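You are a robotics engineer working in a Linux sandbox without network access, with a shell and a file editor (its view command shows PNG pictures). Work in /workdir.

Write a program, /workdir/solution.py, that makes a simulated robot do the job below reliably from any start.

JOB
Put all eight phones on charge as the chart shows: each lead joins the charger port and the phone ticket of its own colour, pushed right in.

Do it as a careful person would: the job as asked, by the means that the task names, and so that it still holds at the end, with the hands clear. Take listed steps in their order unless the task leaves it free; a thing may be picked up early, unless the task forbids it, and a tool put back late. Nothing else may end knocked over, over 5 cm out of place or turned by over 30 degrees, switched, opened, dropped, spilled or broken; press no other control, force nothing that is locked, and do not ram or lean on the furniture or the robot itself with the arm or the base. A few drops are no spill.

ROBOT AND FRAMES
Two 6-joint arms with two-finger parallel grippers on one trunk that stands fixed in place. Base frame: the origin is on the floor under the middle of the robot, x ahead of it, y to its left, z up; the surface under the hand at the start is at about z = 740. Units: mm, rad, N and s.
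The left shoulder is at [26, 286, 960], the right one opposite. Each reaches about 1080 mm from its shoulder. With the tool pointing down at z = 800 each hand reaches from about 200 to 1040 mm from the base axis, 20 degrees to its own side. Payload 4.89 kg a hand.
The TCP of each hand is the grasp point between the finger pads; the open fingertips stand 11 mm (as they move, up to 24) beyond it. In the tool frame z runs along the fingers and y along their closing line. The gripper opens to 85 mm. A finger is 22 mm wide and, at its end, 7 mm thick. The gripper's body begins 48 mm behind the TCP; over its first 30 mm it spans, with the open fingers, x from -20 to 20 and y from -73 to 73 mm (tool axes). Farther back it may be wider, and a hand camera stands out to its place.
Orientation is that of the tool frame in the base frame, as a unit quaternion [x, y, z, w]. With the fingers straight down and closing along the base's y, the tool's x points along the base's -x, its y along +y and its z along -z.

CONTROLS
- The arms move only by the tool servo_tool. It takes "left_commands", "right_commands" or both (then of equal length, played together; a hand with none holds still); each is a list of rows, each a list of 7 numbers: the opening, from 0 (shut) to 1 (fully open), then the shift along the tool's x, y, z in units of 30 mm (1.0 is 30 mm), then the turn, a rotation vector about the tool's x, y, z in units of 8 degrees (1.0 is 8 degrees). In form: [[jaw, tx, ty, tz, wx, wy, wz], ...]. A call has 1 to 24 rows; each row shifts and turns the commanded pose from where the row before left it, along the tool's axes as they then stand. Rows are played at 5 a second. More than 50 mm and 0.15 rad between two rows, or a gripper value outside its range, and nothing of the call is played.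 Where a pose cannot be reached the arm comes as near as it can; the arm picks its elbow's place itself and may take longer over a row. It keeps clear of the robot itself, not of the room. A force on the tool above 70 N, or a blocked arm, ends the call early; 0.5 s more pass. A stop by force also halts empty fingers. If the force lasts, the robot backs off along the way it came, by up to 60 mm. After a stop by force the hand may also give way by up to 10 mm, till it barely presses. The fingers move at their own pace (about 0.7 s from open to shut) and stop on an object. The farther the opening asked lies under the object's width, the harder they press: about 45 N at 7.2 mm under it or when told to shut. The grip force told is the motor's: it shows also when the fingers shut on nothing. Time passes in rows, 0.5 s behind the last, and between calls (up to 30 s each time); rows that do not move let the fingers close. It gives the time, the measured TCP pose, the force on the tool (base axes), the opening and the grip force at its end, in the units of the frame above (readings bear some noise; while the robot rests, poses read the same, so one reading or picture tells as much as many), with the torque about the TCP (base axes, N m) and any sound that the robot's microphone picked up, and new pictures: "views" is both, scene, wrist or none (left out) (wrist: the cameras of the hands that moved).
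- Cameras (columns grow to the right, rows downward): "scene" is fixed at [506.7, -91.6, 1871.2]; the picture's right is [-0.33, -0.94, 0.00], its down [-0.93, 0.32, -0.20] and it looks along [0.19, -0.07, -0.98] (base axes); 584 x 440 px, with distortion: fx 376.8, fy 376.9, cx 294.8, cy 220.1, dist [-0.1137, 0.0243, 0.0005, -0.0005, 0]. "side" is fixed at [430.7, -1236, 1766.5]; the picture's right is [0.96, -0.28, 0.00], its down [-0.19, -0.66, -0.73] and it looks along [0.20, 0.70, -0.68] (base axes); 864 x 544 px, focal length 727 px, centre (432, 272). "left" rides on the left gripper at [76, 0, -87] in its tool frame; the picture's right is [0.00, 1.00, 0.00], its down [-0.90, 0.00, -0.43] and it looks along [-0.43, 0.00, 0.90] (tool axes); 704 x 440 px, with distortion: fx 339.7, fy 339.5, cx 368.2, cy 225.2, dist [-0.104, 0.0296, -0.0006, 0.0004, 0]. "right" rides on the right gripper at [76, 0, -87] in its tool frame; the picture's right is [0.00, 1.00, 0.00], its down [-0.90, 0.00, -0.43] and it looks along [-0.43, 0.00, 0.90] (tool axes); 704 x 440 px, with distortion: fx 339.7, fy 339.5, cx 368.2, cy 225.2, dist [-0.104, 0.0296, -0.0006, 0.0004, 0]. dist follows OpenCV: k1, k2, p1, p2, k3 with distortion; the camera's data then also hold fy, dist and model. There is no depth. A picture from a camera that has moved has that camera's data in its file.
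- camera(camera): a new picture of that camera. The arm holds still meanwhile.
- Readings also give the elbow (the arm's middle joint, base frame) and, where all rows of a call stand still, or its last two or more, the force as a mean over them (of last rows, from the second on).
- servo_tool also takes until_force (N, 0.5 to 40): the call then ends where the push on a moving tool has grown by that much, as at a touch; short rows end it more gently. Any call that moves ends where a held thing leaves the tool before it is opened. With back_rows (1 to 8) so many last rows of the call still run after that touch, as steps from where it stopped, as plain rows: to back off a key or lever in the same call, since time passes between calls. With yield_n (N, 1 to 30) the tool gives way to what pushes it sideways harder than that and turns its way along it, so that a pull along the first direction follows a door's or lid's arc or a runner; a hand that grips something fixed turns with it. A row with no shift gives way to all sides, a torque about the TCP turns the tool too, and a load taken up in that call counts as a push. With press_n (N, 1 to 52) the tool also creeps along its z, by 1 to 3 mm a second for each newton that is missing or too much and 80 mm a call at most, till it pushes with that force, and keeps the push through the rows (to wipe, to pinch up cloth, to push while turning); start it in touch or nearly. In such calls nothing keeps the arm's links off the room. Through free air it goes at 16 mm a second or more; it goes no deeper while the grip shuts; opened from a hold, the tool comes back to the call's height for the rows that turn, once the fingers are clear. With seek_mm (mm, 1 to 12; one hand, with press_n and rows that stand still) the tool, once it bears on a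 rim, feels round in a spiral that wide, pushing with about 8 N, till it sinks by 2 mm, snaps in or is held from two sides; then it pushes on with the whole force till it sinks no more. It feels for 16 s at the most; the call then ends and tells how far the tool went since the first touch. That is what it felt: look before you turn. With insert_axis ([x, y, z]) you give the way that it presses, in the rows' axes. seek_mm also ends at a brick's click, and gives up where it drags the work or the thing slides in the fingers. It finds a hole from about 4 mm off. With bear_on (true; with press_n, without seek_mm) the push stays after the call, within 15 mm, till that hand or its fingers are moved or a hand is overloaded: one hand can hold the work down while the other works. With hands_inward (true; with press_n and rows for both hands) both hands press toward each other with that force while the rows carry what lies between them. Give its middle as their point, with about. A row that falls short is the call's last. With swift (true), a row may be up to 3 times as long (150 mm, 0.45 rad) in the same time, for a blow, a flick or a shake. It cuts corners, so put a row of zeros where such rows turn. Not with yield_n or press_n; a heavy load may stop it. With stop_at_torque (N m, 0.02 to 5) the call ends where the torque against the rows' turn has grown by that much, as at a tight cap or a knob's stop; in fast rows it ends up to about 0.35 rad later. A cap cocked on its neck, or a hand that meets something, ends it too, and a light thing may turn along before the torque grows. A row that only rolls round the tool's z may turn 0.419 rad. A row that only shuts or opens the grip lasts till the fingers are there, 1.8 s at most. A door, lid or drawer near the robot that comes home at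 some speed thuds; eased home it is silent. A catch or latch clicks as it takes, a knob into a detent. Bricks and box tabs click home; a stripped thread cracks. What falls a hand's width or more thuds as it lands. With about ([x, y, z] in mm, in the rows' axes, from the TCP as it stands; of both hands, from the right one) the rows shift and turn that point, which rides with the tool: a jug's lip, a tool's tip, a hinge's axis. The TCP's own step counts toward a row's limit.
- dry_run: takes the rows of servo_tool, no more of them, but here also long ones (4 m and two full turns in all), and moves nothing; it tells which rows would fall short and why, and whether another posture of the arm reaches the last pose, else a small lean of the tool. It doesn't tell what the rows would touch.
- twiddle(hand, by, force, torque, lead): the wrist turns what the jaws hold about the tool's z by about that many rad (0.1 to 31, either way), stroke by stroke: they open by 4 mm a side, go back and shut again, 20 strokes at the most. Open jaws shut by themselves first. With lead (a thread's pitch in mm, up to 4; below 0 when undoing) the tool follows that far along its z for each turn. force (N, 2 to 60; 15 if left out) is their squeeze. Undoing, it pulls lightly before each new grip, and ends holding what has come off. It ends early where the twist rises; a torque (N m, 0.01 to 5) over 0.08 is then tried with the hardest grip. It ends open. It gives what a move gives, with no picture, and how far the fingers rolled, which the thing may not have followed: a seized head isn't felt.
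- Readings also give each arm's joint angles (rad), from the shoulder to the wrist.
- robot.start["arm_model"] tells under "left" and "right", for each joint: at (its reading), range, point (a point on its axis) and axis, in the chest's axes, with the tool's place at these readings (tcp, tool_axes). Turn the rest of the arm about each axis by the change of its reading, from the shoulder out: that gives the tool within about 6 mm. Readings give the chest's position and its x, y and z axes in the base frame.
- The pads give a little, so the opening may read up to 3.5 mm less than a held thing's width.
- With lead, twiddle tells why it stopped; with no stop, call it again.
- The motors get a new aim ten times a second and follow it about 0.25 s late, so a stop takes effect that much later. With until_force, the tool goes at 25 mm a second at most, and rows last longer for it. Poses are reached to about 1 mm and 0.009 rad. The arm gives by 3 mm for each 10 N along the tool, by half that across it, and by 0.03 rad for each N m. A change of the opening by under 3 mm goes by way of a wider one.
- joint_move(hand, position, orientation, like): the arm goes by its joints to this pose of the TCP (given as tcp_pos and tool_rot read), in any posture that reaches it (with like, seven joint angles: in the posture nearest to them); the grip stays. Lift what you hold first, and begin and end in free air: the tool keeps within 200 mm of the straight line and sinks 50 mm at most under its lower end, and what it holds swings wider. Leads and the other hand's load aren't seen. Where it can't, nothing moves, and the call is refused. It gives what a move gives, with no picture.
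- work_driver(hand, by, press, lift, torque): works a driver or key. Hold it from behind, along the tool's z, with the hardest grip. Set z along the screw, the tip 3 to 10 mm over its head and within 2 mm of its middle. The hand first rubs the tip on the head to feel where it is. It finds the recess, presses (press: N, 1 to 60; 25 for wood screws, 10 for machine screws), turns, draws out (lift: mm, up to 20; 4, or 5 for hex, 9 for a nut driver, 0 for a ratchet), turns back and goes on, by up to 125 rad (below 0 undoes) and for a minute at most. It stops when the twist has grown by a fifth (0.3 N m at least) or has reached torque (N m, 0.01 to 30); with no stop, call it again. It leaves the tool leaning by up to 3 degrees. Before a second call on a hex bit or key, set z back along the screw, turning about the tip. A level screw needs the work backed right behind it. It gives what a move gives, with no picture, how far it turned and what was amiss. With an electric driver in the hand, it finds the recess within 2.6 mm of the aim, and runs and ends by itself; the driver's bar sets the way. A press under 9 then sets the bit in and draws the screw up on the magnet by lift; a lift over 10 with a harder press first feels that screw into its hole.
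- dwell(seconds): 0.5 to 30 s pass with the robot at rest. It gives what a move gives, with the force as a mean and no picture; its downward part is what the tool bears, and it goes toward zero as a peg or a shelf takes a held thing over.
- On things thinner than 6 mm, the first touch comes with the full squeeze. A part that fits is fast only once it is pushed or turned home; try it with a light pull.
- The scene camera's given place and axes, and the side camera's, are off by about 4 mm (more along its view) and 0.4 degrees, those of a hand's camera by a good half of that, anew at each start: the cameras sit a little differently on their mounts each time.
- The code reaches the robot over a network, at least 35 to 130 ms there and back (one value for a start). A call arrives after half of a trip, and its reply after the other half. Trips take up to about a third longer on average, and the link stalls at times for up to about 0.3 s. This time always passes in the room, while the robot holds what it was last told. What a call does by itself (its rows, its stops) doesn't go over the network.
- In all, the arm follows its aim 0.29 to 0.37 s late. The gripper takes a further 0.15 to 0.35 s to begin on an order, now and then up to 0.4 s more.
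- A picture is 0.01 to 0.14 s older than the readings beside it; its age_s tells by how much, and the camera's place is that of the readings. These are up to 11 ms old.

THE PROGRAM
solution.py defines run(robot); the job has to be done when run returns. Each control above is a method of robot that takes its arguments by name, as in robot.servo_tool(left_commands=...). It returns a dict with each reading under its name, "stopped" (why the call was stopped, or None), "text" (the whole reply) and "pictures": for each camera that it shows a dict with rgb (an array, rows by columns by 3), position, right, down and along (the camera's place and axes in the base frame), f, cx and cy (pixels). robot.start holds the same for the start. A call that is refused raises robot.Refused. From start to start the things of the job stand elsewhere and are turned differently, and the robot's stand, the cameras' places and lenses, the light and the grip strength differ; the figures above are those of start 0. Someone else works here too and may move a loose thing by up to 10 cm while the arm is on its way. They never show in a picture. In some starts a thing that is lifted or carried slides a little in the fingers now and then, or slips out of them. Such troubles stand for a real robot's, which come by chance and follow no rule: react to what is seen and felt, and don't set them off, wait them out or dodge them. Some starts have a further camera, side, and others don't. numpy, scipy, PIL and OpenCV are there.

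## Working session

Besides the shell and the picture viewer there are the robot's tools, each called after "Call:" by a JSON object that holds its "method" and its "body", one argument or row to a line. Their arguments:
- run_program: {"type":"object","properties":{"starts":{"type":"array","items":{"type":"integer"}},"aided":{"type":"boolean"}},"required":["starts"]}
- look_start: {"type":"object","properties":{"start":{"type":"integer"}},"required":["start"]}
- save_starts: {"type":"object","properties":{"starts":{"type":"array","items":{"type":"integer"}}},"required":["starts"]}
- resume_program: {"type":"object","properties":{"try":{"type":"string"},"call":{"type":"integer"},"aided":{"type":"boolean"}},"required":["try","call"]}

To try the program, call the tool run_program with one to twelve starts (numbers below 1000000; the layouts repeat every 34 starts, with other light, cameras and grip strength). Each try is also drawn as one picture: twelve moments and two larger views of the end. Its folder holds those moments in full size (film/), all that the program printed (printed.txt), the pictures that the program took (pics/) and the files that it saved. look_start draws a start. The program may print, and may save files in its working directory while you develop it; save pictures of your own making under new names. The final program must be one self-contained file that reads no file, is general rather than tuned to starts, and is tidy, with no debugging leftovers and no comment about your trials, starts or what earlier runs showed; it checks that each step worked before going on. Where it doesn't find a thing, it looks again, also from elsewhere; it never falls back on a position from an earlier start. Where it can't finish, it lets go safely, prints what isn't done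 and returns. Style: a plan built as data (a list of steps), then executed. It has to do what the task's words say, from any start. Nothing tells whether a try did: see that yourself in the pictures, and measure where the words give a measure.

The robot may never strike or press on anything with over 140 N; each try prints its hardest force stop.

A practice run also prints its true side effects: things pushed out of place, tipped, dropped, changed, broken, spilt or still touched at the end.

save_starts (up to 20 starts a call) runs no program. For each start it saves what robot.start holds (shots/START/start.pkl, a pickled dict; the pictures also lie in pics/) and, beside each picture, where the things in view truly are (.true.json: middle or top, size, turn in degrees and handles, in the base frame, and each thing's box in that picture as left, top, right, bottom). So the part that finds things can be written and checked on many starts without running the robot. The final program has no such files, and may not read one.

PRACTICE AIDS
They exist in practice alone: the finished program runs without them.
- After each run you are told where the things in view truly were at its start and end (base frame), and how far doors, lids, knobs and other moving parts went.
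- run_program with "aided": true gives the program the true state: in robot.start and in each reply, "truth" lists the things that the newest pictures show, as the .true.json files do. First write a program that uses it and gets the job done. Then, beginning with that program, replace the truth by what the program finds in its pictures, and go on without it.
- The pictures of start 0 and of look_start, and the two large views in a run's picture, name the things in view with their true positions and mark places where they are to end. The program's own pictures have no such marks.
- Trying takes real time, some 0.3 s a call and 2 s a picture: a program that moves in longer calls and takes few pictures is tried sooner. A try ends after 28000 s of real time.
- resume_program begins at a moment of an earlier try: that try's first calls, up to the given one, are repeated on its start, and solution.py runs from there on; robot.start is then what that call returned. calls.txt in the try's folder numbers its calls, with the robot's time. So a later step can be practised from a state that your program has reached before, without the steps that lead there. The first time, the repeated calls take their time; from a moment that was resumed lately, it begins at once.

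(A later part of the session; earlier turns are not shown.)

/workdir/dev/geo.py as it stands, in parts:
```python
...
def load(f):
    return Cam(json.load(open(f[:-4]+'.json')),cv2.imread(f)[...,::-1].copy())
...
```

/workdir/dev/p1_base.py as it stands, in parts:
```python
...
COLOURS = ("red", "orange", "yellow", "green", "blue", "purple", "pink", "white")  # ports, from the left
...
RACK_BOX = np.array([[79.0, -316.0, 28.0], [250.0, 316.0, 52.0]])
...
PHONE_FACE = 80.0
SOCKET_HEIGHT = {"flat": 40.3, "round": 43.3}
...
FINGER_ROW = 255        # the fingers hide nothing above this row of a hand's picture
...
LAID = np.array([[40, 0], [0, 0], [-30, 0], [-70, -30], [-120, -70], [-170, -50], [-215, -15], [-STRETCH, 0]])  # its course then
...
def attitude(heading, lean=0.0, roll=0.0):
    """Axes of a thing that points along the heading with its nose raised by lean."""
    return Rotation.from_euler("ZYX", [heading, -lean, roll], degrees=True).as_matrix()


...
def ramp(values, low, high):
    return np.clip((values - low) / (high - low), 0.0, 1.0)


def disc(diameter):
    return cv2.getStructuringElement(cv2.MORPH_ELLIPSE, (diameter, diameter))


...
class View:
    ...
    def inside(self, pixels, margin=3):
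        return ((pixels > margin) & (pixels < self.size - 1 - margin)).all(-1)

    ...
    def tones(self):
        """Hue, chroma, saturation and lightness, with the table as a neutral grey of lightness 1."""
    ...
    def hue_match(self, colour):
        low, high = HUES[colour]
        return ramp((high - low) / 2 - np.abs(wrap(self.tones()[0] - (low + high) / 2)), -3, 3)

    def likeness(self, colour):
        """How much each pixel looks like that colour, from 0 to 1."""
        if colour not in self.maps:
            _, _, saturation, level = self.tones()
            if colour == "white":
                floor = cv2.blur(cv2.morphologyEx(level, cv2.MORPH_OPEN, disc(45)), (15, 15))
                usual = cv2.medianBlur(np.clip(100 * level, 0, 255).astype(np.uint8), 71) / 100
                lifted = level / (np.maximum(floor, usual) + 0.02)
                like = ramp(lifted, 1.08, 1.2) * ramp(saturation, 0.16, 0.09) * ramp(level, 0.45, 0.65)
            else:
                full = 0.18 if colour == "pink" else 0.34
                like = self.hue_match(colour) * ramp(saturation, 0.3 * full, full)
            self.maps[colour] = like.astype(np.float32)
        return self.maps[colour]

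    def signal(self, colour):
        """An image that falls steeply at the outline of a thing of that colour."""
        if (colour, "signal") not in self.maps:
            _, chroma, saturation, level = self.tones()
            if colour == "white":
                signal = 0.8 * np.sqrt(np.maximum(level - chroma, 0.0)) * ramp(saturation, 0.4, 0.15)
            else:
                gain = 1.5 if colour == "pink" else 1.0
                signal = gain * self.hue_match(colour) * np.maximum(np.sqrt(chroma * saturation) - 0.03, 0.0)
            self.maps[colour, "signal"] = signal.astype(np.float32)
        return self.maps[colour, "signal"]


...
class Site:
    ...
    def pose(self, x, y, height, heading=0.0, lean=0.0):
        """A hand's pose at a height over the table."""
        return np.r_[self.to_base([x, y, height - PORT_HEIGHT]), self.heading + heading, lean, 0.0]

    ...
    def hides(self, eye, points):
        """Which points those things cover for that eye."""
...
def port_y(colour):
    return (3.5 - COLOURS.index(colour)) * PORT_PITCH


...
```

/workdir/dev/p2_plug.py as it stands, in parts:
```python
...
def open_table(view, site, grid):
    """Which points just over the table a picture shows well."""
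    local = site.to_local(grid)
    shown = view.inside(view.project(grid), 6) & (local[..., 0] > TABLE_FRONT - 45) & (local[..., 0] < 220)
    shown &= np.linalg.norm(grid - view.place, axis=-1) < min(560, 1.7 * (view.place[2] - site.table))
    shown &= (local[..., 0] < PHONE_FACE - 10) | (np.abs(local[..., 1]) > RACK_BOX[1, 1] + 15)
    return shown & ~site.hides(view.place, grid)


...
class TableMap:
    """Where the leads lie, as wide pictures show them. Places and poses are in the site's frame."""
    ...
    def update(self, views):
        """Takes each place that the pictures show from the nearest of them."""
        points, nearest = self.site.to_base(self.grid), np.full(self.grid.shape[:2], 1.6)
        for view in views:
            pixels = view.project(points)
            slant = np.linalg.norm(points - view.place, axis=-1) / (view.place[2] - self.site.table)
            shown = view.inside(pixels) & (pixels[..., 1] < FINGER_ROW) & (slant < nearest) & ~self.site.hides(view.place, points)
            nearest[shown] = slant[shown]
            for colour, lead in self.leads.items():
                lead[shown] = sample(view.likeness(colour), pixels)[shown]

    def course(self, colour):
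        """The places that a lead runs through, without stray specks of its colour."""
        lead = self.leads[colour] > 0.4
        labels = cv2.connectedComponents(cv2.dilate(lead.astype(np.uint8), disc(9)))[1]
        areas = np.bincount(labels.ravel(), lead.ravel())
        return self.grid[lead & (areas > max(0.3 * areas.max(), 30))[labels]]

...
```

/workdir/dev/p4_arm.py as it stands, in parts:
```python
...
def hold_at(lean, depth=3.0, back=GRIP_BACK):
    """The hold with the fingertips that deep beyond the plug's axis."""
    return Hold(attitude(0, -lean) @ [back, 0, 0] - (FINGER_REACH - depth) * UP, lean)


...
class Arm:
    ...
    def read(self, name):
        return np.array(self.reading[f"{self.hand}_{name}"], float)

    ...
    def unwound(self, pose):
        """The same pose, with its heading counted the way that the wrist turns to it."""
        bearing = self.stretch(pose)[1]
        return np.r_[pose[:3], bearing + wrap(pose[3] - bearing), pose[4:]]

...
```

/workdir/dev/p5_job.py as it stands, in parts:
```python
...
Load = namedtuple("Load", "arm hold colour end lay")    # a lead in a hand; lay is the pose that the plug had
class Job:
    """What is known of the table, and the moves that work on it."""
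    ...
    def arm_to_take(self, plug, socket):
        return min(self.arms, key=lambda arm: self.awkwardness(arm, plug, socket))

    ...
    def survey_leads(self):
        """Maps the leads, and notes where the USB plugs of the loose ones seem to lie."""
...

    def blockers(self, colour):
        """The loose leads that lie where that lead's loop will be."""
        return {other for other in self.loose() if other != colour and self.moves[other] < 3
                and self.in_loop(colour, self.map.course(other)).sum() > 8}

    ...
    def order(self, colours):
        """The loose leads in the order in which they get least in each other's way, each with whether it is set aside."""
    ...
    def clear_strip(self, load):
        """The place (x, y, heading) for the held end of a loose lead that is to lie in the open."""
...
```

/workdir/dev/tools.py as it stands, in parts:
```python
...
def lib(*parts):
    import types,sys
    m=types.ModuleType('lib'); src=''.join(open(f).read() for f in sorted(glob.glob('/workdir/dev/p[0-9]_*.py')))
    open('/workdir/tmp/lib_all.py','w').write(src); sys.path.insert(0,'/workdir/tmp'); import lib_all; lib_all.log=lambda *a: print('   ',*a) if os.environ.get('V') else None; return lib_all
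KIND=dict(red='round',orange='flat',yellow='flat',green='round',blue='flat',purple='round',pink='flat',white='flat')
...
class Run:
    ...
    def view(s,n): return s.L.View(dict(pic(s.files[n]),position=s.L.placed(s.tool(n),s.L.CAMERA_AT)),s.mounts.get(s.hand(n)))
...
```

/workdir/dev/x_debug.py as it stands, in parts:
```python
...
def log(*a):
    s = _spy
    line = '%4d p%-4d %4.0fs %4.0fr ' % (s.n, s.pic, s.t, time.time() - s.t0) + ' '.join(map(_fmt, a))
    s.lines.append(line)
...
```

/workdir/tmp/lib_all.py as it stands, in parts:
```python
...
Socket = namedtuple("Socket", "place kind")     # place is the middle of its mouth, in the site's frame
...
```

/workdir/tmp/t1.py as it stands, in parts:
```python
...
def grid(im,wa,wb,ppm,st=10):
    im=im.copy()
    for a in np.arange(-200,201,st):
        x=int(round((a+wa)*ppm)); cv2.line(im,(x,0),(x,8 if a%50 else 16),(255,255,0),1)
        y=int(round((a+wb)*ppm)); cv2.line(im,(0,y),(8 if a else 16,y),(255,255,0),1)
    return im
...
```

```bash
cd /workdir; cat tmp/e8.py; cat tmp/tr.py; cat tmp/v.py; cat tmp/top.py; ls runs/015_start0 | head; ls runs/015_start0/pics | wc -l; ls data shots | head -60
```

```text
import sys,time; sys.path.insert(0,'/workdir/dev')
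from tools import *
L=lib(); globals().update(vars(L))
class Rb: pass
for a in sys.argv[1:]:
    R=Run(a.replace('/','_start'),L); ns=sorted(R.files)[8:12]; views=[R.view(n) for n in ns]
    rb=Rb(); rb.start=pickle.load(open(f'shots/{a.split("/")[1]}/start.pkl','rb'))
    J=Job(rb); J.site=R.site; J.map=TableMap(R.site)
    PY=dict(orange=269,red=194,yellow=119,blue=31,green=-44,pink=-119,purple=-194,white=-269)
    for c in COLOURS:
        J.sockets[c,'charger']=Socket(np.array([0.,port_y(c),0]),'usb'); J.sockets[c,'phone']=Socket(np.array([80.,PY[c],SOCKET_HEIGHT[KIND[c]]]),KIND[c])
    it=iter(views+views[:2]); J.look_from=lambda *p: next(it); J.loc=lambda p:np.zeros(6)
    t=time.time(); J.survey_leads(); t1=time.time(); o=J.order(); print(a,o,'%.1f %.1f'%(t1-t,time.time()-t1))
    for i,c in enumerate(o):
        s,cost=J.landing(c,J.map.clutter(o[i+1:])); print('   ',c,(s-[0,port_y(c)]).round(),round(cost),end=';')
    print()
    ends=sorted(R.files)[-2:]; vs=[R.view(n) for n in ends]
    if a=='011/8':
        os.environ['V']='1'
        for (c,e),so in J.sockets.items(): looks_seated(vs,c,so.kind,J.home_of(so))
        del os.environ['V']
import sys,re
# prints the steps that had trouble, briefly;  A=1: all steps;  R=from,to: call range
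import os
lo,hi=map(int,os.environ.get('R','0,99999').split(','))
for d in sys.argv[1:]:
    d=d if '/' in d and 'runs' in d else 'runs/'+d.replace('/','_start')
    L=open(d+'/log.txt').read().split('\n'); blocks=[[]]
    for l in L:
        if ' == ' in l: blocks.append([])
        blocks[-1].append(l)
    print('#####',d); ok=[]
    for b in blocks:
        if not b or not b[0].strip() or not lo<=int(b[0].split()[0])<=hi: continue
        if os.environ.get('A') or any(k in l for l in b for k in('TROUBLE','HEARD','Traceback')):
            if ok: print('ok:',' '.join(ok)); ok=[]
            push=[]
            for l in b:
                l=re.sub(r' +\d+s +\d+r','',l); w=l.split()
                if len(w)<3: continue
                if w[2] in('ready','down','survey','costs','FAILED','phone','site','inspect') and not os.environ.get('X'): continue
                if w[2]=='push': push.append(w[3]+('S' if 'snap' in l else '')); continue
                if push: print('      push',' '.join(push)); push=[]
                l=re.sub(r'(\d)\.\d(?=[ \]])',r'\1',l).replace('-0 ','0 ').replace('-0]','0]')
                if w[2]=='hold': l=re.sub(r'hold .*seen','hold',l)
                if w[2]=='width': l=l[:l.index('[')]
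                print(re.sub(r'^ *\d+ ','',l)[:int(os.environ.get('W',130))])
            if push: print('      push',' '.join(push))
        elif ' == ' in b[0]:
            w=b[0].split(); ok.append(w[1]+':'+'-'.join([w[5][:4]]*(w[5]!='plug_in')+[x[:3] for x in w[6:]]))
    if ok: print('ok:',' '.join(ok))
import sys; sys.path.insert(0,'/workdir/dev')
from tools import *
# v.py cols scale run:n,n,n ...   [crop x0,y0,x1,y1 through env C]
L=lib(); c=int(sys.argv[1]); s=float(sys.argv[2]); ims=[]
for a in sys.argv[3:]:
    r,ns=a.split(':'); r=r.replace('/','_start'); R=Run(r,L)
    for n in ns.split(','):
        n=int(n); n=min(R.files,key=lambda m:abs(m-n)+.1*(m>n)); im=cv2.resize(cv2.imread(R.files[n]),(704,440))
        if os.environ.get('C'): x0,y0,x1,y1=map(int,os.environ['C'].split(',')); im=im[y0:y1,x0:x1]
        im=cv2.resize(im,None,fx=s,fy=s,interpolation=cv2.INTER_CUBIC if s>1 else cv2.INTER_AREA); cv2.putText(im,f'{r[4:]}:{n}',(4,16),0,.55,(0,255,255),2); ims.append(im)
while len(ims)%c: ims.append(ims[0]*0)
cv2.imwrite('/workdir/tmp/a.png',np.vstack([np.hstack(ims[i:i+c]) for i in range(0,len(ims),c)]))
import sys; sys.path.insert(0,'dev')
from tools import *
L=lib(); globals().update(vars(L))
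ch=pickle.load(open('tmp/chargers.pkl','rb'))
ims=[]
for s in map(int,sys.argv[2:]):
    c=ch[s]; site=Site(c[0],c[1],770,0)
    g=level_grid((-320,130),(-620,620),-28,2.0)[::-1,::-1]; G=site.to_base(g)
    out=None
    for n in('scene','left','right'):
        v=View(pic(f'shots/{s}/pics/000_{n}.png')); px=v.project(G); im=sample(v.rgb,px)
        if out is None: out=im; best=np.full(im.shape[:2],1e9)
        else:
            d=np.linalg.norm(G-v.place,axis=-1); ok=v.inside(px)&(d<best)&(px[...,1]<250+np.abs(px[...,0]-368)*0.0)&(d<640)
            out[ok]=im[ok]; best[ok]=d[ok]
    out=out.astype(np.uint8)[...,::-1].copy(); cv2.putText(out,str(s),(4,16),0,.6,(0,255,255),2); ims.append(out)
while len(ims)%3: ims.append(ims[0]*0)
cv2.imwrite(sys.argv[1],np.vstack([np.hstack(ims[i:i+3]) for i in range(0,len(ims),3)]))
calls.txt
film
film.png
log.pkl
log.txt
pics
printed.txt
solution.py
508
data:

shots:
0
1
10
11
12
13
14
15
16
17
18
19
2
20
21
22
23
24
25
26
27
28
29
3
30
31
32
33
4
5
6
7
8
9
```

```bash
cd /workdir; cat > tmp/e20.py <<'EOF'
import sys,time; sys.path.insert(0,'/workdir/dev')
from tools import *
L=lib(); globals().update(vars(L))
class Rb: pass
def mkjob(a,first=8):
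    R=Run(a.replace('/','_start'),L); ns=sorted(R.files)[first:first+6]; views=[R.view(n) for n in ns]
    rb=Rb(); rb.start=pickle.load(open(f'shots/{int(a.split("/")[1])%34}/start.pkl','rb'))
    J=Job(rb); J.site=R.site; J.map=TableMap(R.site)
    PY=dict(orange=269,red=194,yellow=119,blue=31,green=-44,pink=-119,purple=-194,white=-269)
    for c in COLOURS:
        J.sockets[c,'charger']=Socket(np.array([0.,port_y(c),0]),'usb'); J.sockets[c,'phone']=Socket(np.array([80.,PY[c],SOCKET_HEIGHT[KIND[c]]]),KIND[c])
    it=iter(views+views[:2]); J.look_from=lambda *p: next(it)
    return J,R
BGR=dict(red=(0,0,255),orange=(0,140,255),yellow=(0,230,230),green=(0,190,0),blue=(255,80,0),purple=(200,0,150),pink=(200,160,255),white=(255,255,255))
def drawmap(J):
    im=np.full(J.map.grid.shape[:2]+(3,),70,np.uint8)
    for c in COLOURS: im[J.map.leads[c]>0.4]=np.array(BGR[c])*0.45+40
    for c in COLOURS:
        p=((J.map.course(c)[:,:2]-J.map.grid[0,0,:2])/2).round().astype(int); im[p[:,0],p[:,1]]=BGR[c]
    return im
def px(J,p): q=(np.asarray(p)[...,:2]-J.map.grid[0,0,:2])/2; return np.round(q[...,::-1]).astype(np.int32)
if __name__=='__main__':
  ims=[]
  for a in sys.argv[1:]:
    J,R=mkjob(a)
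    t=time.time(); J.survey_leads(); t1=time.time(); o=J.order(list(COLOURS)); t2=time.time()
    print(a,' '.join(c+'*'*s for c,s in o),'%.1f %.1f'%(t1-t,t2-t1))
    print('   blockers',{c:sorted(J.blockers(c)) for c in COLOURS if J.blockers(c)})
    print('   sighted',{c[:3]:(round(float(s.score),2),int(s.pose[5])) for (c,_),s in J.sighted.items()})
    im=drawmap(J)
    for c,s in o:
        if s and (c,'charger') in J.sighted:
            plug=J.sighted[c,'charger'].pose; arm=J.arm_to_take(plug,J.sockets[c,'charger'])
            ld=Load(arm,hold_at(0),c,'charger',plug); J.where=lambda l:np.r_[0,0,400,arm.unwound(plug)[3]]
            t=time.time(); x,y,h=J.clear_strip(ld); print('   strip',c,arm.hand,x,y,h,'%.1f'%(time.time()-t))
            cv2.polylines(im,[px(J,[x,y]+LAID*[1,J.sides[c]]@attitude(h)[:2,:2].T)],False,BGR[c],3); cv2.circle(im,tuple(px(J,[x,y])),5,(0,0,0),-1)
    im=im[::-1,::-1].copy(); cv2.putText(im,a,(4,16),0,.6,(0,255,255),2); ims.append(im)
  while len(ims)%2: ims.append(ims[0]*0)
  cv2.imwrite('tmp/a.png',np.vstack([np.hstack(ims[i:i+2]) for i in range(0,len(ims),2)]))
EOF
python tmp/e20.py 015/0 015/1 015/2 015/3 015/16 015/21 015/27 015/29
```

```text
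(no output)
```

```bash
cd /workdir; sed -i 's/L=lib(); globals().update(vars(L))/L=lib(); globals().update({k:v for k,v in vars(L).items() if not k.startswith("__")})/' tmp/e20.py; python tmp/e20.py 015/0 015/1 015/2 015/3 015/16 015/21 015/27 015/29
```

```text
015/0 green* purple* yellow* white pink red* blue orange 20.6 2.8
   blockers {'red': ['blue', 'orange', 'white'], 'orange': ['blue', 'pink', 'purple', 'red', 'white'], 'yellow': ['orange', 'pink', 'purple', 'white'], 'green': ['pink', 'purple', 'white', 'yellow'], 'blue': ['pink', 'purple', 'white', 'yellow'], 'purple': ['pink', 'white', 'yellow'], 'pink': ['purple', 'white', 'yellow'], 'white': ['green', 'purple', 'yellow']}
   sighted {'red': (0.88, 0), 'ora': (0.95, 0), 'yel': (0.94, 0), 'gre': (0.96, 0), 'blu': (0.97, 0), 'pur': (0.96, 0), 'pin': (0.95, 0), 'whi': (0.85, -1)}
   strip green right -95.0 -570.0 -60 0.3
   strip purple right -235.0 -330.0 105 0.3
   strip yellow right -155.0 -590.0 -75 0.3
   strip red left 25.0 510.0 15 0.3
015/1 purple* white* orange* yellow pink green blue red 22.8 2.6
   blockers {'red': ['blue', 'orange', 'white'], 'orange': ['blue', 'red', 'white'], 'yellow': ['orange', 'purple', 'white'], 'green': ['orange', 'pink', 'purple', 'white', 'yellow'], 'blue': ['orange', 'pink', 'purple', 'white', 'yellow'], 'purple': ['green', 'pink', 'white', 'yellow'], 'pink': ['purple', 'white', 'yellow'], 'white': ['green', 'pink', 'yellow']}
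   sighted {'red': (0.96, 1), 'ora': (0.89, 1), 'yel': (0.9, 1), 'gre': (0.96, 0), 'blu': (0.94, 1), 'pur': (0.94, 2), 'pin': (0.88, 1), 'whi': (0.82, 0)}
   strip purple right -155.0 -370.0 135 0.4
   strip white right -235.0 -530.0 -135 0.3
   strip orange left -115.0 530.0 135 0.3
015/2 green* orange* pink* yellow* white purple blue red 13.4 3.5
   blockers {'red': ['orange', 'purple'], 'orange': ['blue', 'purple', 'red', 'white', 'yellow'], 'yellow': ['orange', 'purple', 'red', 'white'], 'green': ['orange', 'purple', 'white', 'yellow'], 'blue': ['orange', 'purple', 'white', 'yellow'], 'purple': ['green', 'orange', 'pink', 'white', 'yellow'], 'pink': ['green', 'white', 'yellow'], 'white': ['green', 'pink', 'yellow']}
   sighted {'red': (0.96, 0), 'ora': (0.94, 0), 'yel': (0.93, 0), 'gre': (0.92, 0), 'blu': (0.93, -1), 'pur': (0.95, 0), 'pin': (0.87, -2), 'whi': (0.92, 1)}
   strip green right -195.0 -590.0 -105 0.3
   strip orange right -215.0 590.0 105 0.3
   strip pink right -95.0 -550.0 -60 0.3
   strip yellow right -155.0 -570.0 -75 0.3
015/3 orange* white* yellow* pink green blue purple red 24.1 2.2
   blockers {'red': ['orange', 'purple', 'white'], 'orange': ['pink', 'purple', 'red', 'white'], 'yellow': ['orange', 'pink', 'purple', 'white'], 'green': ['orange', 'pink', 'white', 'yellow'], 'blue': ['orange', 'pink', 'white', 'yellow'], 'purple': ['green', 'pink', 'white', 'yellow'], 'pink': ['white', 'yellow'], 'white': ['green', 'pink', 'yellow']}
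   sighted {'red': (0.95, -1), 'ora': (0.88, 0), 'yel': (0.9, 1), 'gre': (0.97, 0), 'blu': (0.97, 0), 'pur': (0.95, 1), 'pin': (0.9, -1), 'whi': (0.88, 0)}
   strip orange left 25.0 570.0 15 0.3
   strip white right -235.0 -570.0 -105 0.3
   strip yellow right -135.0 -550.0 -150 0.3
015/16 orange* white* yellow* pink purple green blue red 24.5 2.7
   blockers {'red': ['blue', 'orange', 'purple', 'white'], 'orange': ['blue', 'purple', 'red', 'white'], 'yellow': ['orange', 'purple', 'red', 'white'], 'green': ['orange', 'pink', 'purple', 'white', 'yellow'], 'blue': ['orange', 'purple', 'white', 'yellow'], 'purple': ['pink', 'white', 'yellow'], 'pink': ['white', 'yellow'], 'white': ['green', 'pink', 'yellow']}
   sighted {'red': (0.97, 0), 'ora': (0.92, 0), 'yel': (0.88, 1), 'gre': (0.97, 0), 'blu': (0.96, 0), 'pur': (0.95, 0), 'pin': (0.91, -1), 'whi': (0.77, 0)}
   strip orange left -15.0 590.0 105 0.3
   strip white right -15.0 -590.0 -105 0.3
   strip yellow right -15.0 -590.0 -105 0.4
015/21 white* purple* red* pink* orange yellow green blue 32.9 2.8
   blockers {'red': ['orange', 'pink', 'purple', 'white'], 'orange': ['pink', 'purple', 'red', 'white'], 'yellow': ['orange', 'pink', 'purple', 'white'], 'green': ['orange', 'pink', 'purple', 'yellow'], 'blue': ['orange', 'pink', 'purple', 'yellow'], 'purple': ['green', 'orange', 'pink', 'white', 'yellow'], 'pink': ['green', 'white', 'yellow'], 'white': ['green', 'pink', 'yellow']}
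   sighted {'red': (0.96, 0), 'ora': (0.77, 0), 'yel': (0.92, -1), 'gre': (0.96, 0), 'blu': (0.97, 0), 'pur': (0.96, 0), 'pin': (0.79, -1), 'whi': (0.94, 0)}
   strip white right 25.0 -370.0 0 0.3
   strip purple right 45.0 -390.0 45 0.3
   strip red left -35.0 590.0 75 0.4
   strip pink right -95.0 -530.0 -135 0.3
015/27 green* white* yellow* orange* pink purple blue red 26.8 3.2
   blockers {'red': ['blue', 'orange', 'purple', 'white'], 'orange': ['blue', 'purple', 'red', 'white', 'yellow'], 'yellow': ['orange', 'pink', 'purple', 'white'], 'green': ['orange', 'pink', 'purple', 'white', 'yellow'], 'blue': ['orange', 'pink', 'purple', 'white', 'yellow'], 'purple': ['green', 'orange', 'pink', 'white', 'yellow'], 'pink': ['green', 'orange', 'white', 'yellow'], 'white': ['green', 'orange', 'pink', 'yellow']}
   sighted {'red': (0.96, 0), 'ora': (0.93, 0), 'yel': (0.91, 0), 'gre': (0.94, 0), 'blu': (0.96, 0), 'pur': (0.94, 0), 'pin': (0.81, -2), 'whi': (0.77, 2)}
   strip green right 5.0 -590.0 -75 0.4
   strip white right 25.0 -370.0 0 0.4
   strip yellow left -135.0 450.0 -150 0.4
   strip orange left -15.0 590.0 60 0.4
015/29 blue* white* red pink* orange yellow green purple 29.2 2.9
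   blockers {'red': ['blue', 'white'], 'orange': ['blue', 'red', 'white'], 'yellow': ['blue', 'orange', 'white'], 'green': ['orange', 'pink', 'white', 'yellow'], 'blue': ['orange', 'pink', 'white', 'yellow'], 'purple': ['green', 'orange', 'pink', 'white', 'yellow'], 'pink': ['orange', 'white', 'yellow'], 'white': ['green', 'yellow']}
   sighted {'red': (0.94, 0), 'ora': (0.95, 1), 'yel': (0.87, 0), 'gre': (0.96, 0), 'blu': (0.97, 0), 'pur': (0.97, 0), 'pin': (0.84, -1), 'whi': (0.78, 0)}
   strip blue right -135.0 -390.0 135 0.3
   strip white right -15.0 -570.0 -60 0.4
   strip pink right -15.0 -570.0 -60 0.4
```

View /workdir/tmp/a.png

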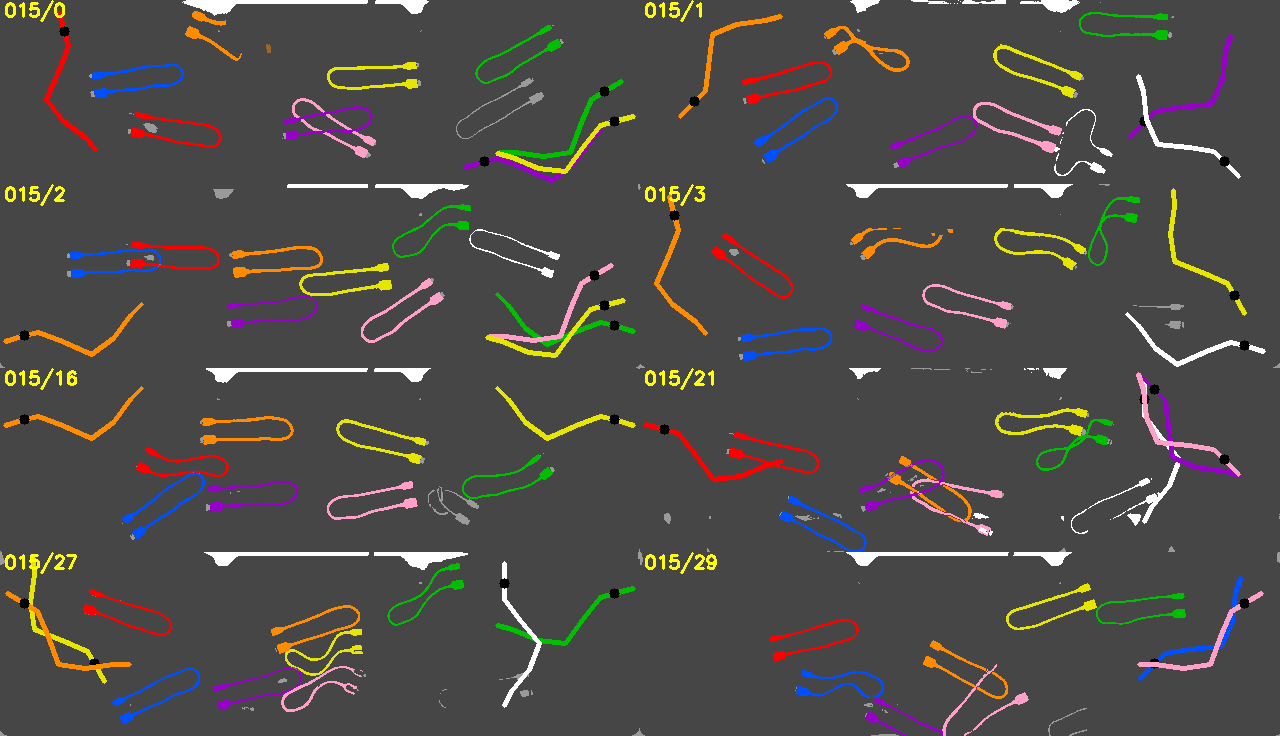

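```bash
cd /workdir; python - <<'EOF'
import sys; sys.path.insert(0,'/workdir/dev')
from tools import *
L=lib()
ims=[]
for a in ('015_start3','015_start27','015_start29'):
    R=Run(a,L); ns=sorted(R.files)[8:14]
    v=R.view(ns[1]); 
    im=cv2.imread(R.files[ns[1]]); like=(v.likeness('white')*255).astype(np.uint8)
    ims.append(np.hstack([im,cv2.cvtColor(like,cv2.COLOR_GRAY2BGR)])[:330])
cv2.imwrite('tmp/a.png',np.vstack(ims))
EOF
```

```text
(no output)
```

View /workdir/tmp/a.png

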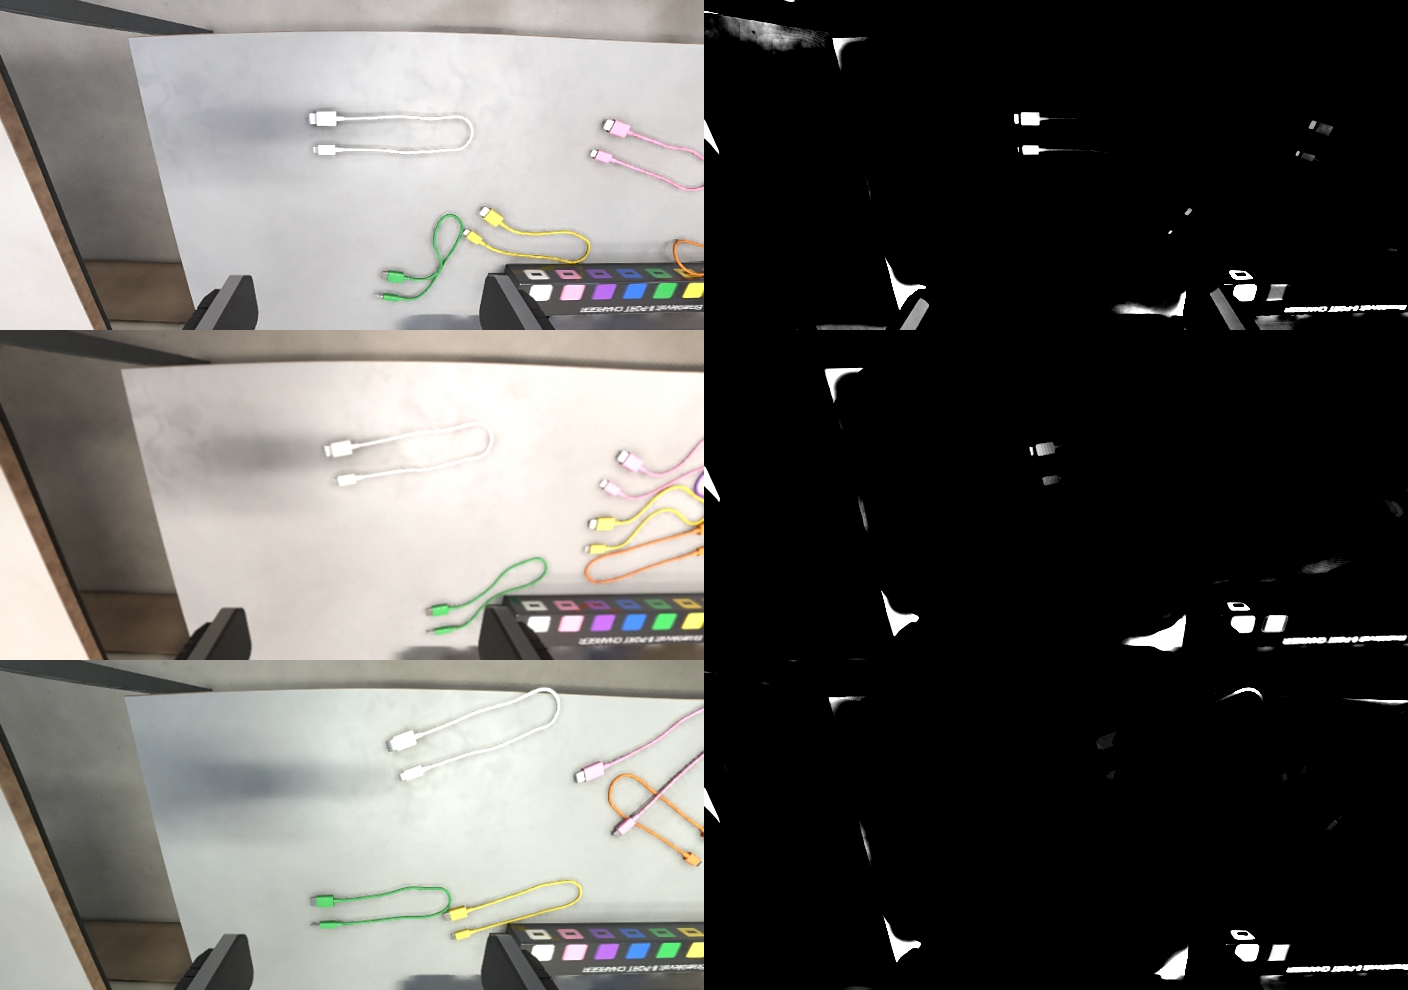

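```bash
cd /workdir; cat > tmp/e21.py <<'EOF'
import sys; sys.path.insert(0,'/workdir/dev')
from tools import *
L=lib(); globals().update({k:v for k,v in vars(L).items() if not k.startswith("__")})
def white(v):
    _,_,sat,level=v.tones()
    light=(-np.log(1-cv2.GaussianBlur(v.rgb,(0,0),0.7)/262)/-np.log(1-v.grey/262)).min(2).astype(np.float32)
    floor=cv2.blur(cv2.morphologyEx(light,cv2.MORPH_OPEN,disc(45)),(15,15))
    usual=cv2.medianBlur(np.clip(100*light,0,255).astype(np.uint8),71)/100
    return light/(np.maximum(floor,usual)+0.02),sat,level
ims=[]
for a in ('015_start3','015_start27','015_start29','015_start0'):
    R=Run(a,L); ns=sorted(R.files)[8:14]
    v=R.view(ns[1]); lifted,sat,level=white(v)
    like=ramp(lifted,1.1,1.25)*ramp(sat,.16,.09)*ramp(level,.45,.65)
    print(a,v.grey)
    ims.append(np.hstack([ramp(lifted,0.8,1.5),like])[:300]*255)
cv2.imwrite('tmp/a.png',np.vstack(ims).astype(np.uint8))
EOF
python tmp/e21.py
```

```text
015_start3 [214. 211. 211.]
015_start27 [241. 232. 224.]
015_start29 [221. 224. 215.]
015_start0 [185. 176. 164.]
```

View /workdir/tmp/a.png

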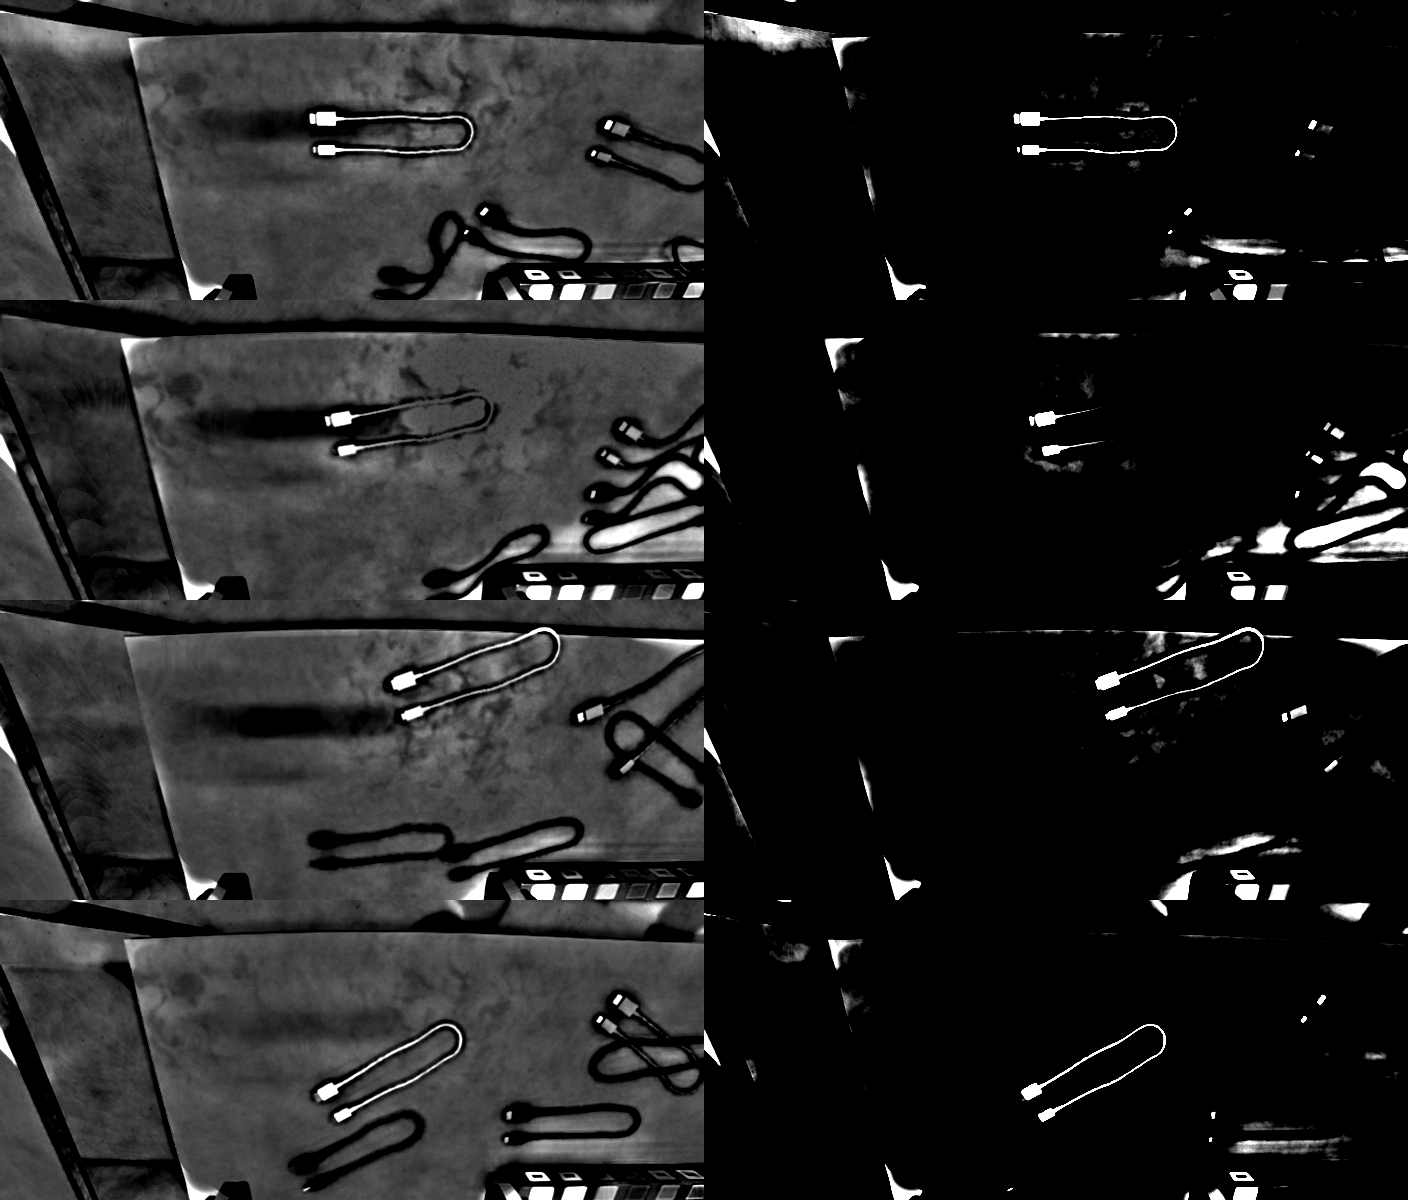

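```bash
cd /workdir; cat > tmp/e21.py <<'EOF'
import sys; sys.path.insert(0,'/workdir/dev')
from tools import *
L=lib(); globals().update({k:v for k,v in vars(L).items() if not k.startswith("__")})
def white(v):
    _,_,sat,level=v.tones()
    light=-np.log(1-np.minimum(level*(1-np.exp(np.log(1-v.grey/262).mean())),0.98)).astype(np.float32)
    ridge=cv2.morphologyEx(light,cv2.MORPH_TOPHAT,disc(9))/(light+.05)
    usual=cv2.medianBlur(np.clip(100*level,0,255).astype(np.uint8),71)/100
    return ramp(ridge,.08,.16)*ramp(level/(usual+.001),.93,1.0)*ramp(cv2.dilate(sat,disc(9)),.14,.08)*ramp(level,.6,.8)
ims=[]
for a,i in (('015_start3',1),('015_start27',1),('015_start29',1),('015_start21',2),('015_start16',1)):
    R=Run(a,L); ns=sorted(R.files)[8:14]
    v=R.view(ns[i]); r=white(v)
    ims.append(np.hstack([v.rgb[...,::-1],np.dstack([v.likeness('white'),np.maximum(r,v.likeness('white')),r])*255])[:270])
cv2.imwrite('tmp/a.png',np.vstack(ims).astype(np.uint8))
EOF
python tmp/e21.py
```

```text
(no output)
```

View /workdir/tmp/a.png

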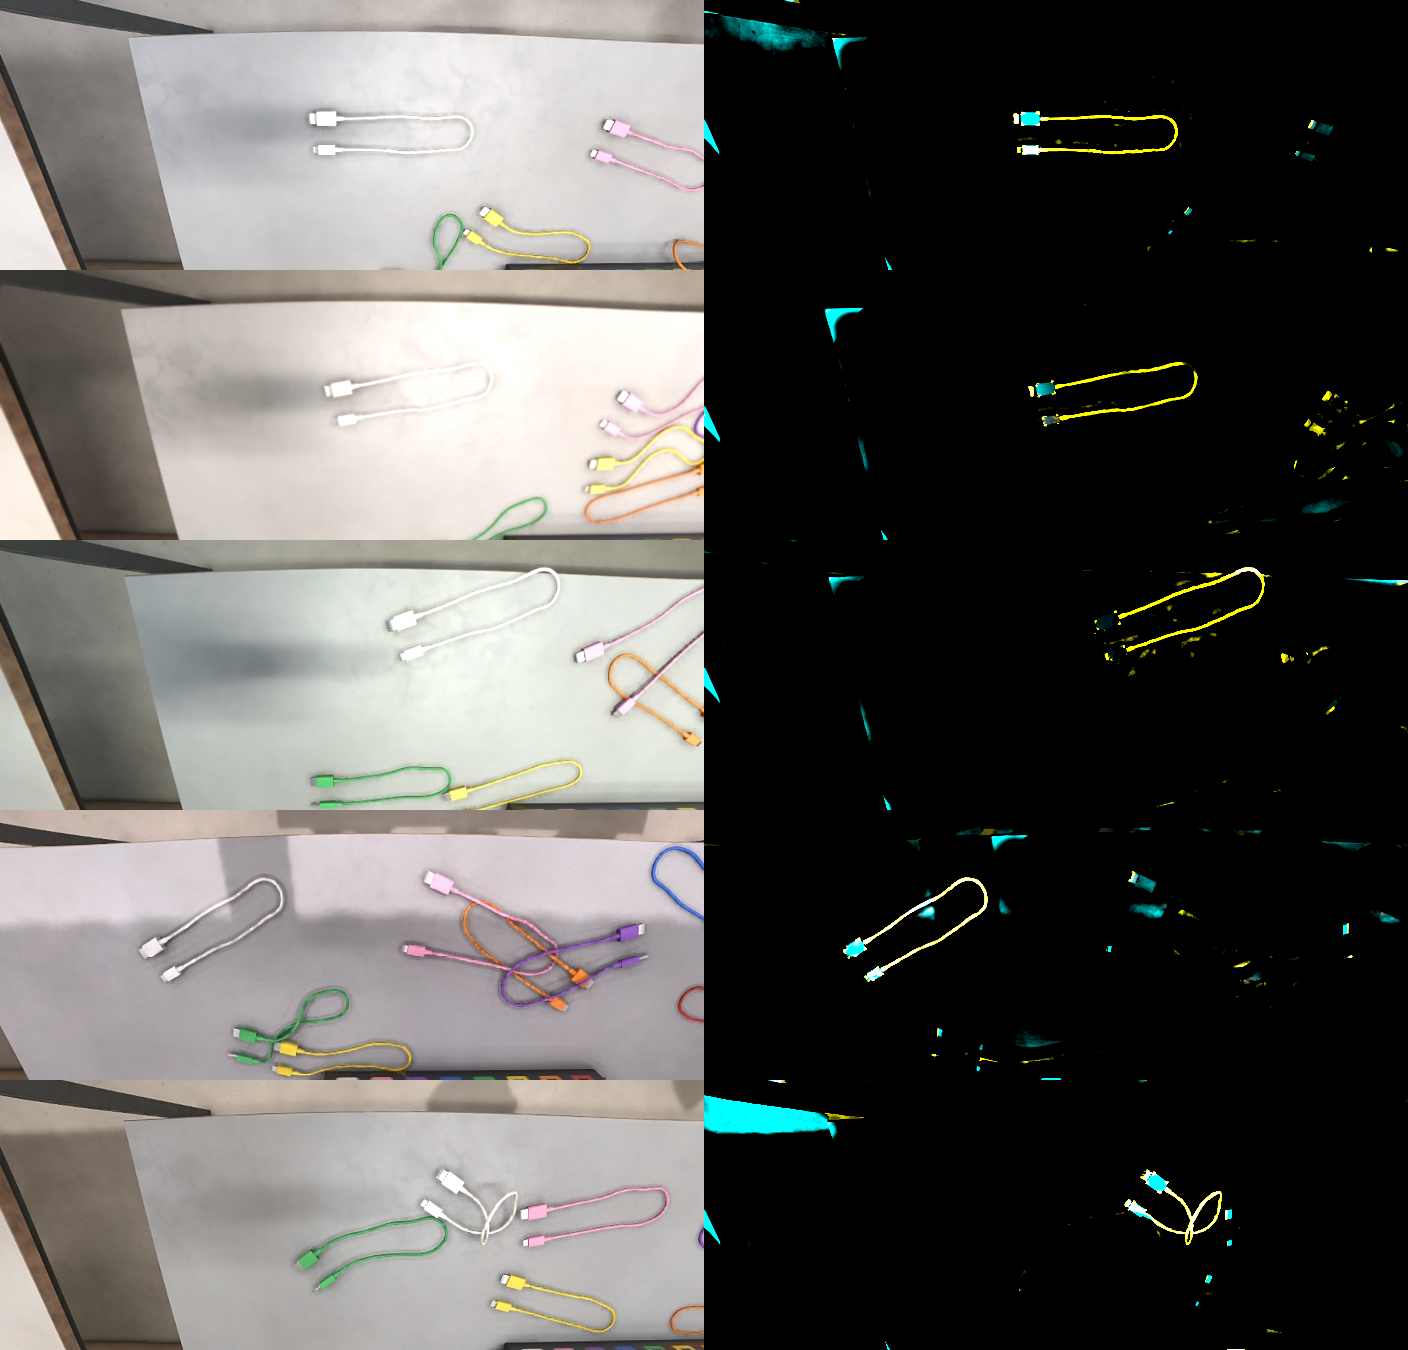

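```bash
cd /workdir; python - <<'EOF'
import re
p='dev/p1_base.py'; s=open(p).read()
old=s[s.index('    def likeness(self, colour):'):s.index('    def signal(self, colour):')]
new='''    def whiteness(self):
        """White is what is brighter than the table round it, or a thin bright line between its own shadows."""
        _, _, saturation, level = self.tones()
        light = -np.log(1 - np.minimum(level * float(self.grey.mean()) / 262, 0.98))
        filled = cv2.morphologyEx(light, cv2.MORPH_CLOSE, disc(11))
        usual = cv2.medianBlur(np.clip(60 * filled, 1, 255).astype(np.uint8), 71) / 60
        floor = cv2.blur(cv2.morphologyEx(light, cv2.MORPH_OPEN, disc(45)), (15, 15))
        bright = ramp(light / np.maximum(floor, usual), 1.16, 1.38) * ramp(saturation, 0.16, 0.09)
        ridge = cv2.morphologyEx(light, cv2.MORPH_TOPHAT, disc(9)) / (light + 0.05)
        thin = ramp(ridge, 0.09, 0.17) * ramp(light / usual, 0.85, 1.0) * ramp(cv2.dilate(saturation, disc(9)), 0.13, 0.07)
        return np.maximum(bright, thin) * ramp(level, 0.45, 0.65)

    def likeness(self, colour):
        """How much each pixel looks like that colour, from 0 to 1."""
        if colour not in self.maps:
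            full = 0.18 if colour == "pink" else 0.34
            like = self.whiteness() if colour == "white" else self.hue_match(colour) * ramp(self.tones()[2], 0.3 * full, full)
            self.maps[colour] = like.astype(np.float32)
        return self.maps[colour]

'''
open('tmp/old_like.txt','w').write(old)
s=s.replace(old,new); open(p,'w').write(s)
p='dev/p2_plug.py'; s=open(p).read()
old='''            shown = view.inside(pixels) & (pixels[..., 1] < FINGER_ROW) & (slant < nearest) & ~self.site.hides(view.place, points)
'''
new='''            shown = open_table(view, self.site, points) & (pixels[..., 1] < FINGER_ROW) & (slant < nearest)
'''
assert old in s; s=s.replace(old,new)
old='''    shown &= (local[..., 0] < PHONE_FACE - 10) | (np.abs(local[..., 1]) > RACK_BOX[1, 1] + 15)
'''
new='''    shown &= (local[..., 0] < PHONE_FACE - 20) | (np.abs(local[..., 1]) > RACK_BOX[1, 1] + 25)
'''
assert old in s; s=s.replace(old,new)
open(p,'w').write(s)
EOF
python tmp/e20.py 015/0 015/1 015/2 015/3 015/16 015/21 015/27 015/29 | grep -v strip
```

```text
015/0 purple* yellow* pink green white red* blue orange 16.3 2.8
   blockers {'red': ['blue', 'orange'], 'orange': ['blue', 'pink', 'purple', 'red'], 'yellow': ['orange', 'pink', 'purple'], 'green': ['pink', 'purple', 'yellow'], 'blue': ['pink', 'purple', 'yellow'], 'purple': ['pink', 'yellow'], 'pink': ['purple', 'yellow'], 'white': ['green', 'purple', 'yellow']}
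   sighted {'red': (0.88, 0), 'ora': (0.95, 0), 'yel': (0.94, 0), 'gre': (0.96, 0), 'blu': (0.97, 0), 'pur': (0.96, 0), 'pin': (0.95, 0), 'whi': (0.85, -1)}
015/1 orange* purple* yellow pink green white blue red 21.8 2.8
   blockers {'red': ['blue', 'orange'], 'orange': ['blue', 'red'], 'yellow': ['orange', 'purple'], 'green': ['orange', 'pink', 'purple', 'yellow'], 'blue': ['orange', 'pink', 'purple', 'yellow'], 'purple': ['green', 'pink', 'white', 'yellow'], 'pink': ['purple', 'yellow'], 'white': ['green', 'pink', 'yellow']}
   sighted {'red': (0.96, 1), 'ora': (0.89, 1), 'yel': (0.9, 1), 'gre': (0.96, 0), 'blu': (0.94, 1), 'pur': (0.94, 2), 'pin': (0.88, 1), 'whi': (0.82, 0)}
015/2 green* orange* yellow* pink white purple blue red 13.4 3.3
   blockers {'red': ['orange', 'purple'], 'orange': ['blue', 'purple', 'red', 'yellow'], 'yellow': ['orange', 'purple', 'red'], 'green': ['orange', 'purple', 'yellow'], 'blue': ['orange', 'purple', 'yellow'], 'purple': ['green', 'orange', 'pink', 'yellow'], 'pink': ['green', 'yellow'], 'white': ['green', 'pink', 'yellow']}
   sighted {'red': (0.96, 0), 'ora': (0.94, 0), 'yel': (0.93, 0), 'gre': (0.92, 0), 'blu': (0.93, -1), 'pur': (0.95, 0), 'pin': (0.87, -2), 'whi': (0.92, 1)}
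015/3 orange* yellow* pink green white blue purple red 14.9 2.2
   blockers {'red': ['orange', 'purple'], 'orange': ['pink', 'purple', 'red'], 'yellow': ['orange', 'pink', 'purple'], 'green': ['orange', 'pink', 'yellow'], 'blue': ['orange', 'pink', 'yellow'], 'purple': ['green', 'pink', 'yellow'], 'pink': ['yellow'], 'white': ['green', 'pink', 'yellow']}
   sighted {'red': (0.95, -1), 'ora': (0.88, 0), 'yel': (0.9, 1), 'gre': (0.97, 0), 'blu': (0.97, 0), 'pur': (0.95, 1), 'pin': (0.9, -1), 'whi': (0.88, 0)}
015/16 green* orange* yellow* pink white purple blue red 25.6 2.7
   blockers {'red': ['blue', 'orange', 'purple'], 'orange': ['blue', 'purple', 'red'], 'yellow': ['orange', 'purple', 'red'], 'green': ['orange', 'pink', 'purple', 'yellow'], 'blue': ['orange', 'purple', 'yellow'], 'purple': ['pink', 'white', 'yellow'], 'pink': ['yellow'], 'white': ['green', 'pink', 'yellow']}
   sighted {'red': (0.97, 0), 'ora': (0.92, 0), 'yel': (0.88, 1), 'gre': (0.97, 0), 'blu': (0.96, 0), 'pur': (0.95, 0), 'pin': (0.91, -1), 'whi': (0.77, 0)}
015/21 white* purple* red* pink* orange yellow green blue 28.4 2.4
   blockers {'red': ['orange', 'pink', 'purple'], 'orange': ['pink', 'purple', 'red'], 'yellow': ['orange', 'pink', 'purple'], 'green': ['orange', 'pink', 'purple', 'yellow'], 'blue': ['orange', 'pink', 'purple', 'yellow'], 'purple': ['green', 'orange', 'pink', 'yellow'], 'pink': ['green', 'yellow'], 'white': ['green', 'pink', 'yellow']}
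   sighted {'red': (0.96, 0), 'ora': (0.77, 0), 'yel': (0.92, -1), 'gre': (0.96, 0), 'blu': (0.97, 0), 'pur': (0.96, 0), 'pin': (0.79, -1), 'whi': (0.94, 0)}
015/27 white* green* yellow* orange* pink purple blue red 25.6 2.1
   blockers {'red': ['blue', 'orange', 'purple'], 'orange': ['blue', 'purple', 'red', 'yellow'], 'yellow': ['orange', 'pink', 'purple'], 'green': ['orange', 'pink', 'purple', 'yellow'], 'blue': ['orange', 'pink', 'purple', 'yellow'], 'purple': ['green', 'orange', 'pink', 'yellow'], 'pink': ['green', 'orange', 'yellow'], 'white': ['green', 'orange', 'pink', 'yellow']}
   sighted {'red': (0.96, 0), 'ora': (0.93, 0), 'yel': (0.91, 0), 'gre': (0.94, 0), 'blu': (0.96, 0), 'pur': (0.94, 0), 'pin': (0.81, -2), 'whi': (0.76, 2)}
015/29 white* blue* red pink* orange yellow green purple 26.3 2.0
   blockers {'red': ['blue'], 'orange': ['blue', 'red'], 'yellow': ['blue', 'orange'], 'green': ['orange', 'pink', 'yellow'], 'blue': ['orange', 'pink', 'yellow'], 'purple': ['green', 'orange', 'pink', 'yellow'], 'pink': ['orange', 'yellow'], 'white': ['green', 'yellow']}
   sighted {'red': (0.94, 0), 'ora': (0.95, 1), 'yel': (0.87, 0), 'gre': (0.96, 0), 'blu': (0.97, 0), 'pur': (0.97, 0), 'pin': (0.84, -1), 'whi': (0.78, 0)}
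```

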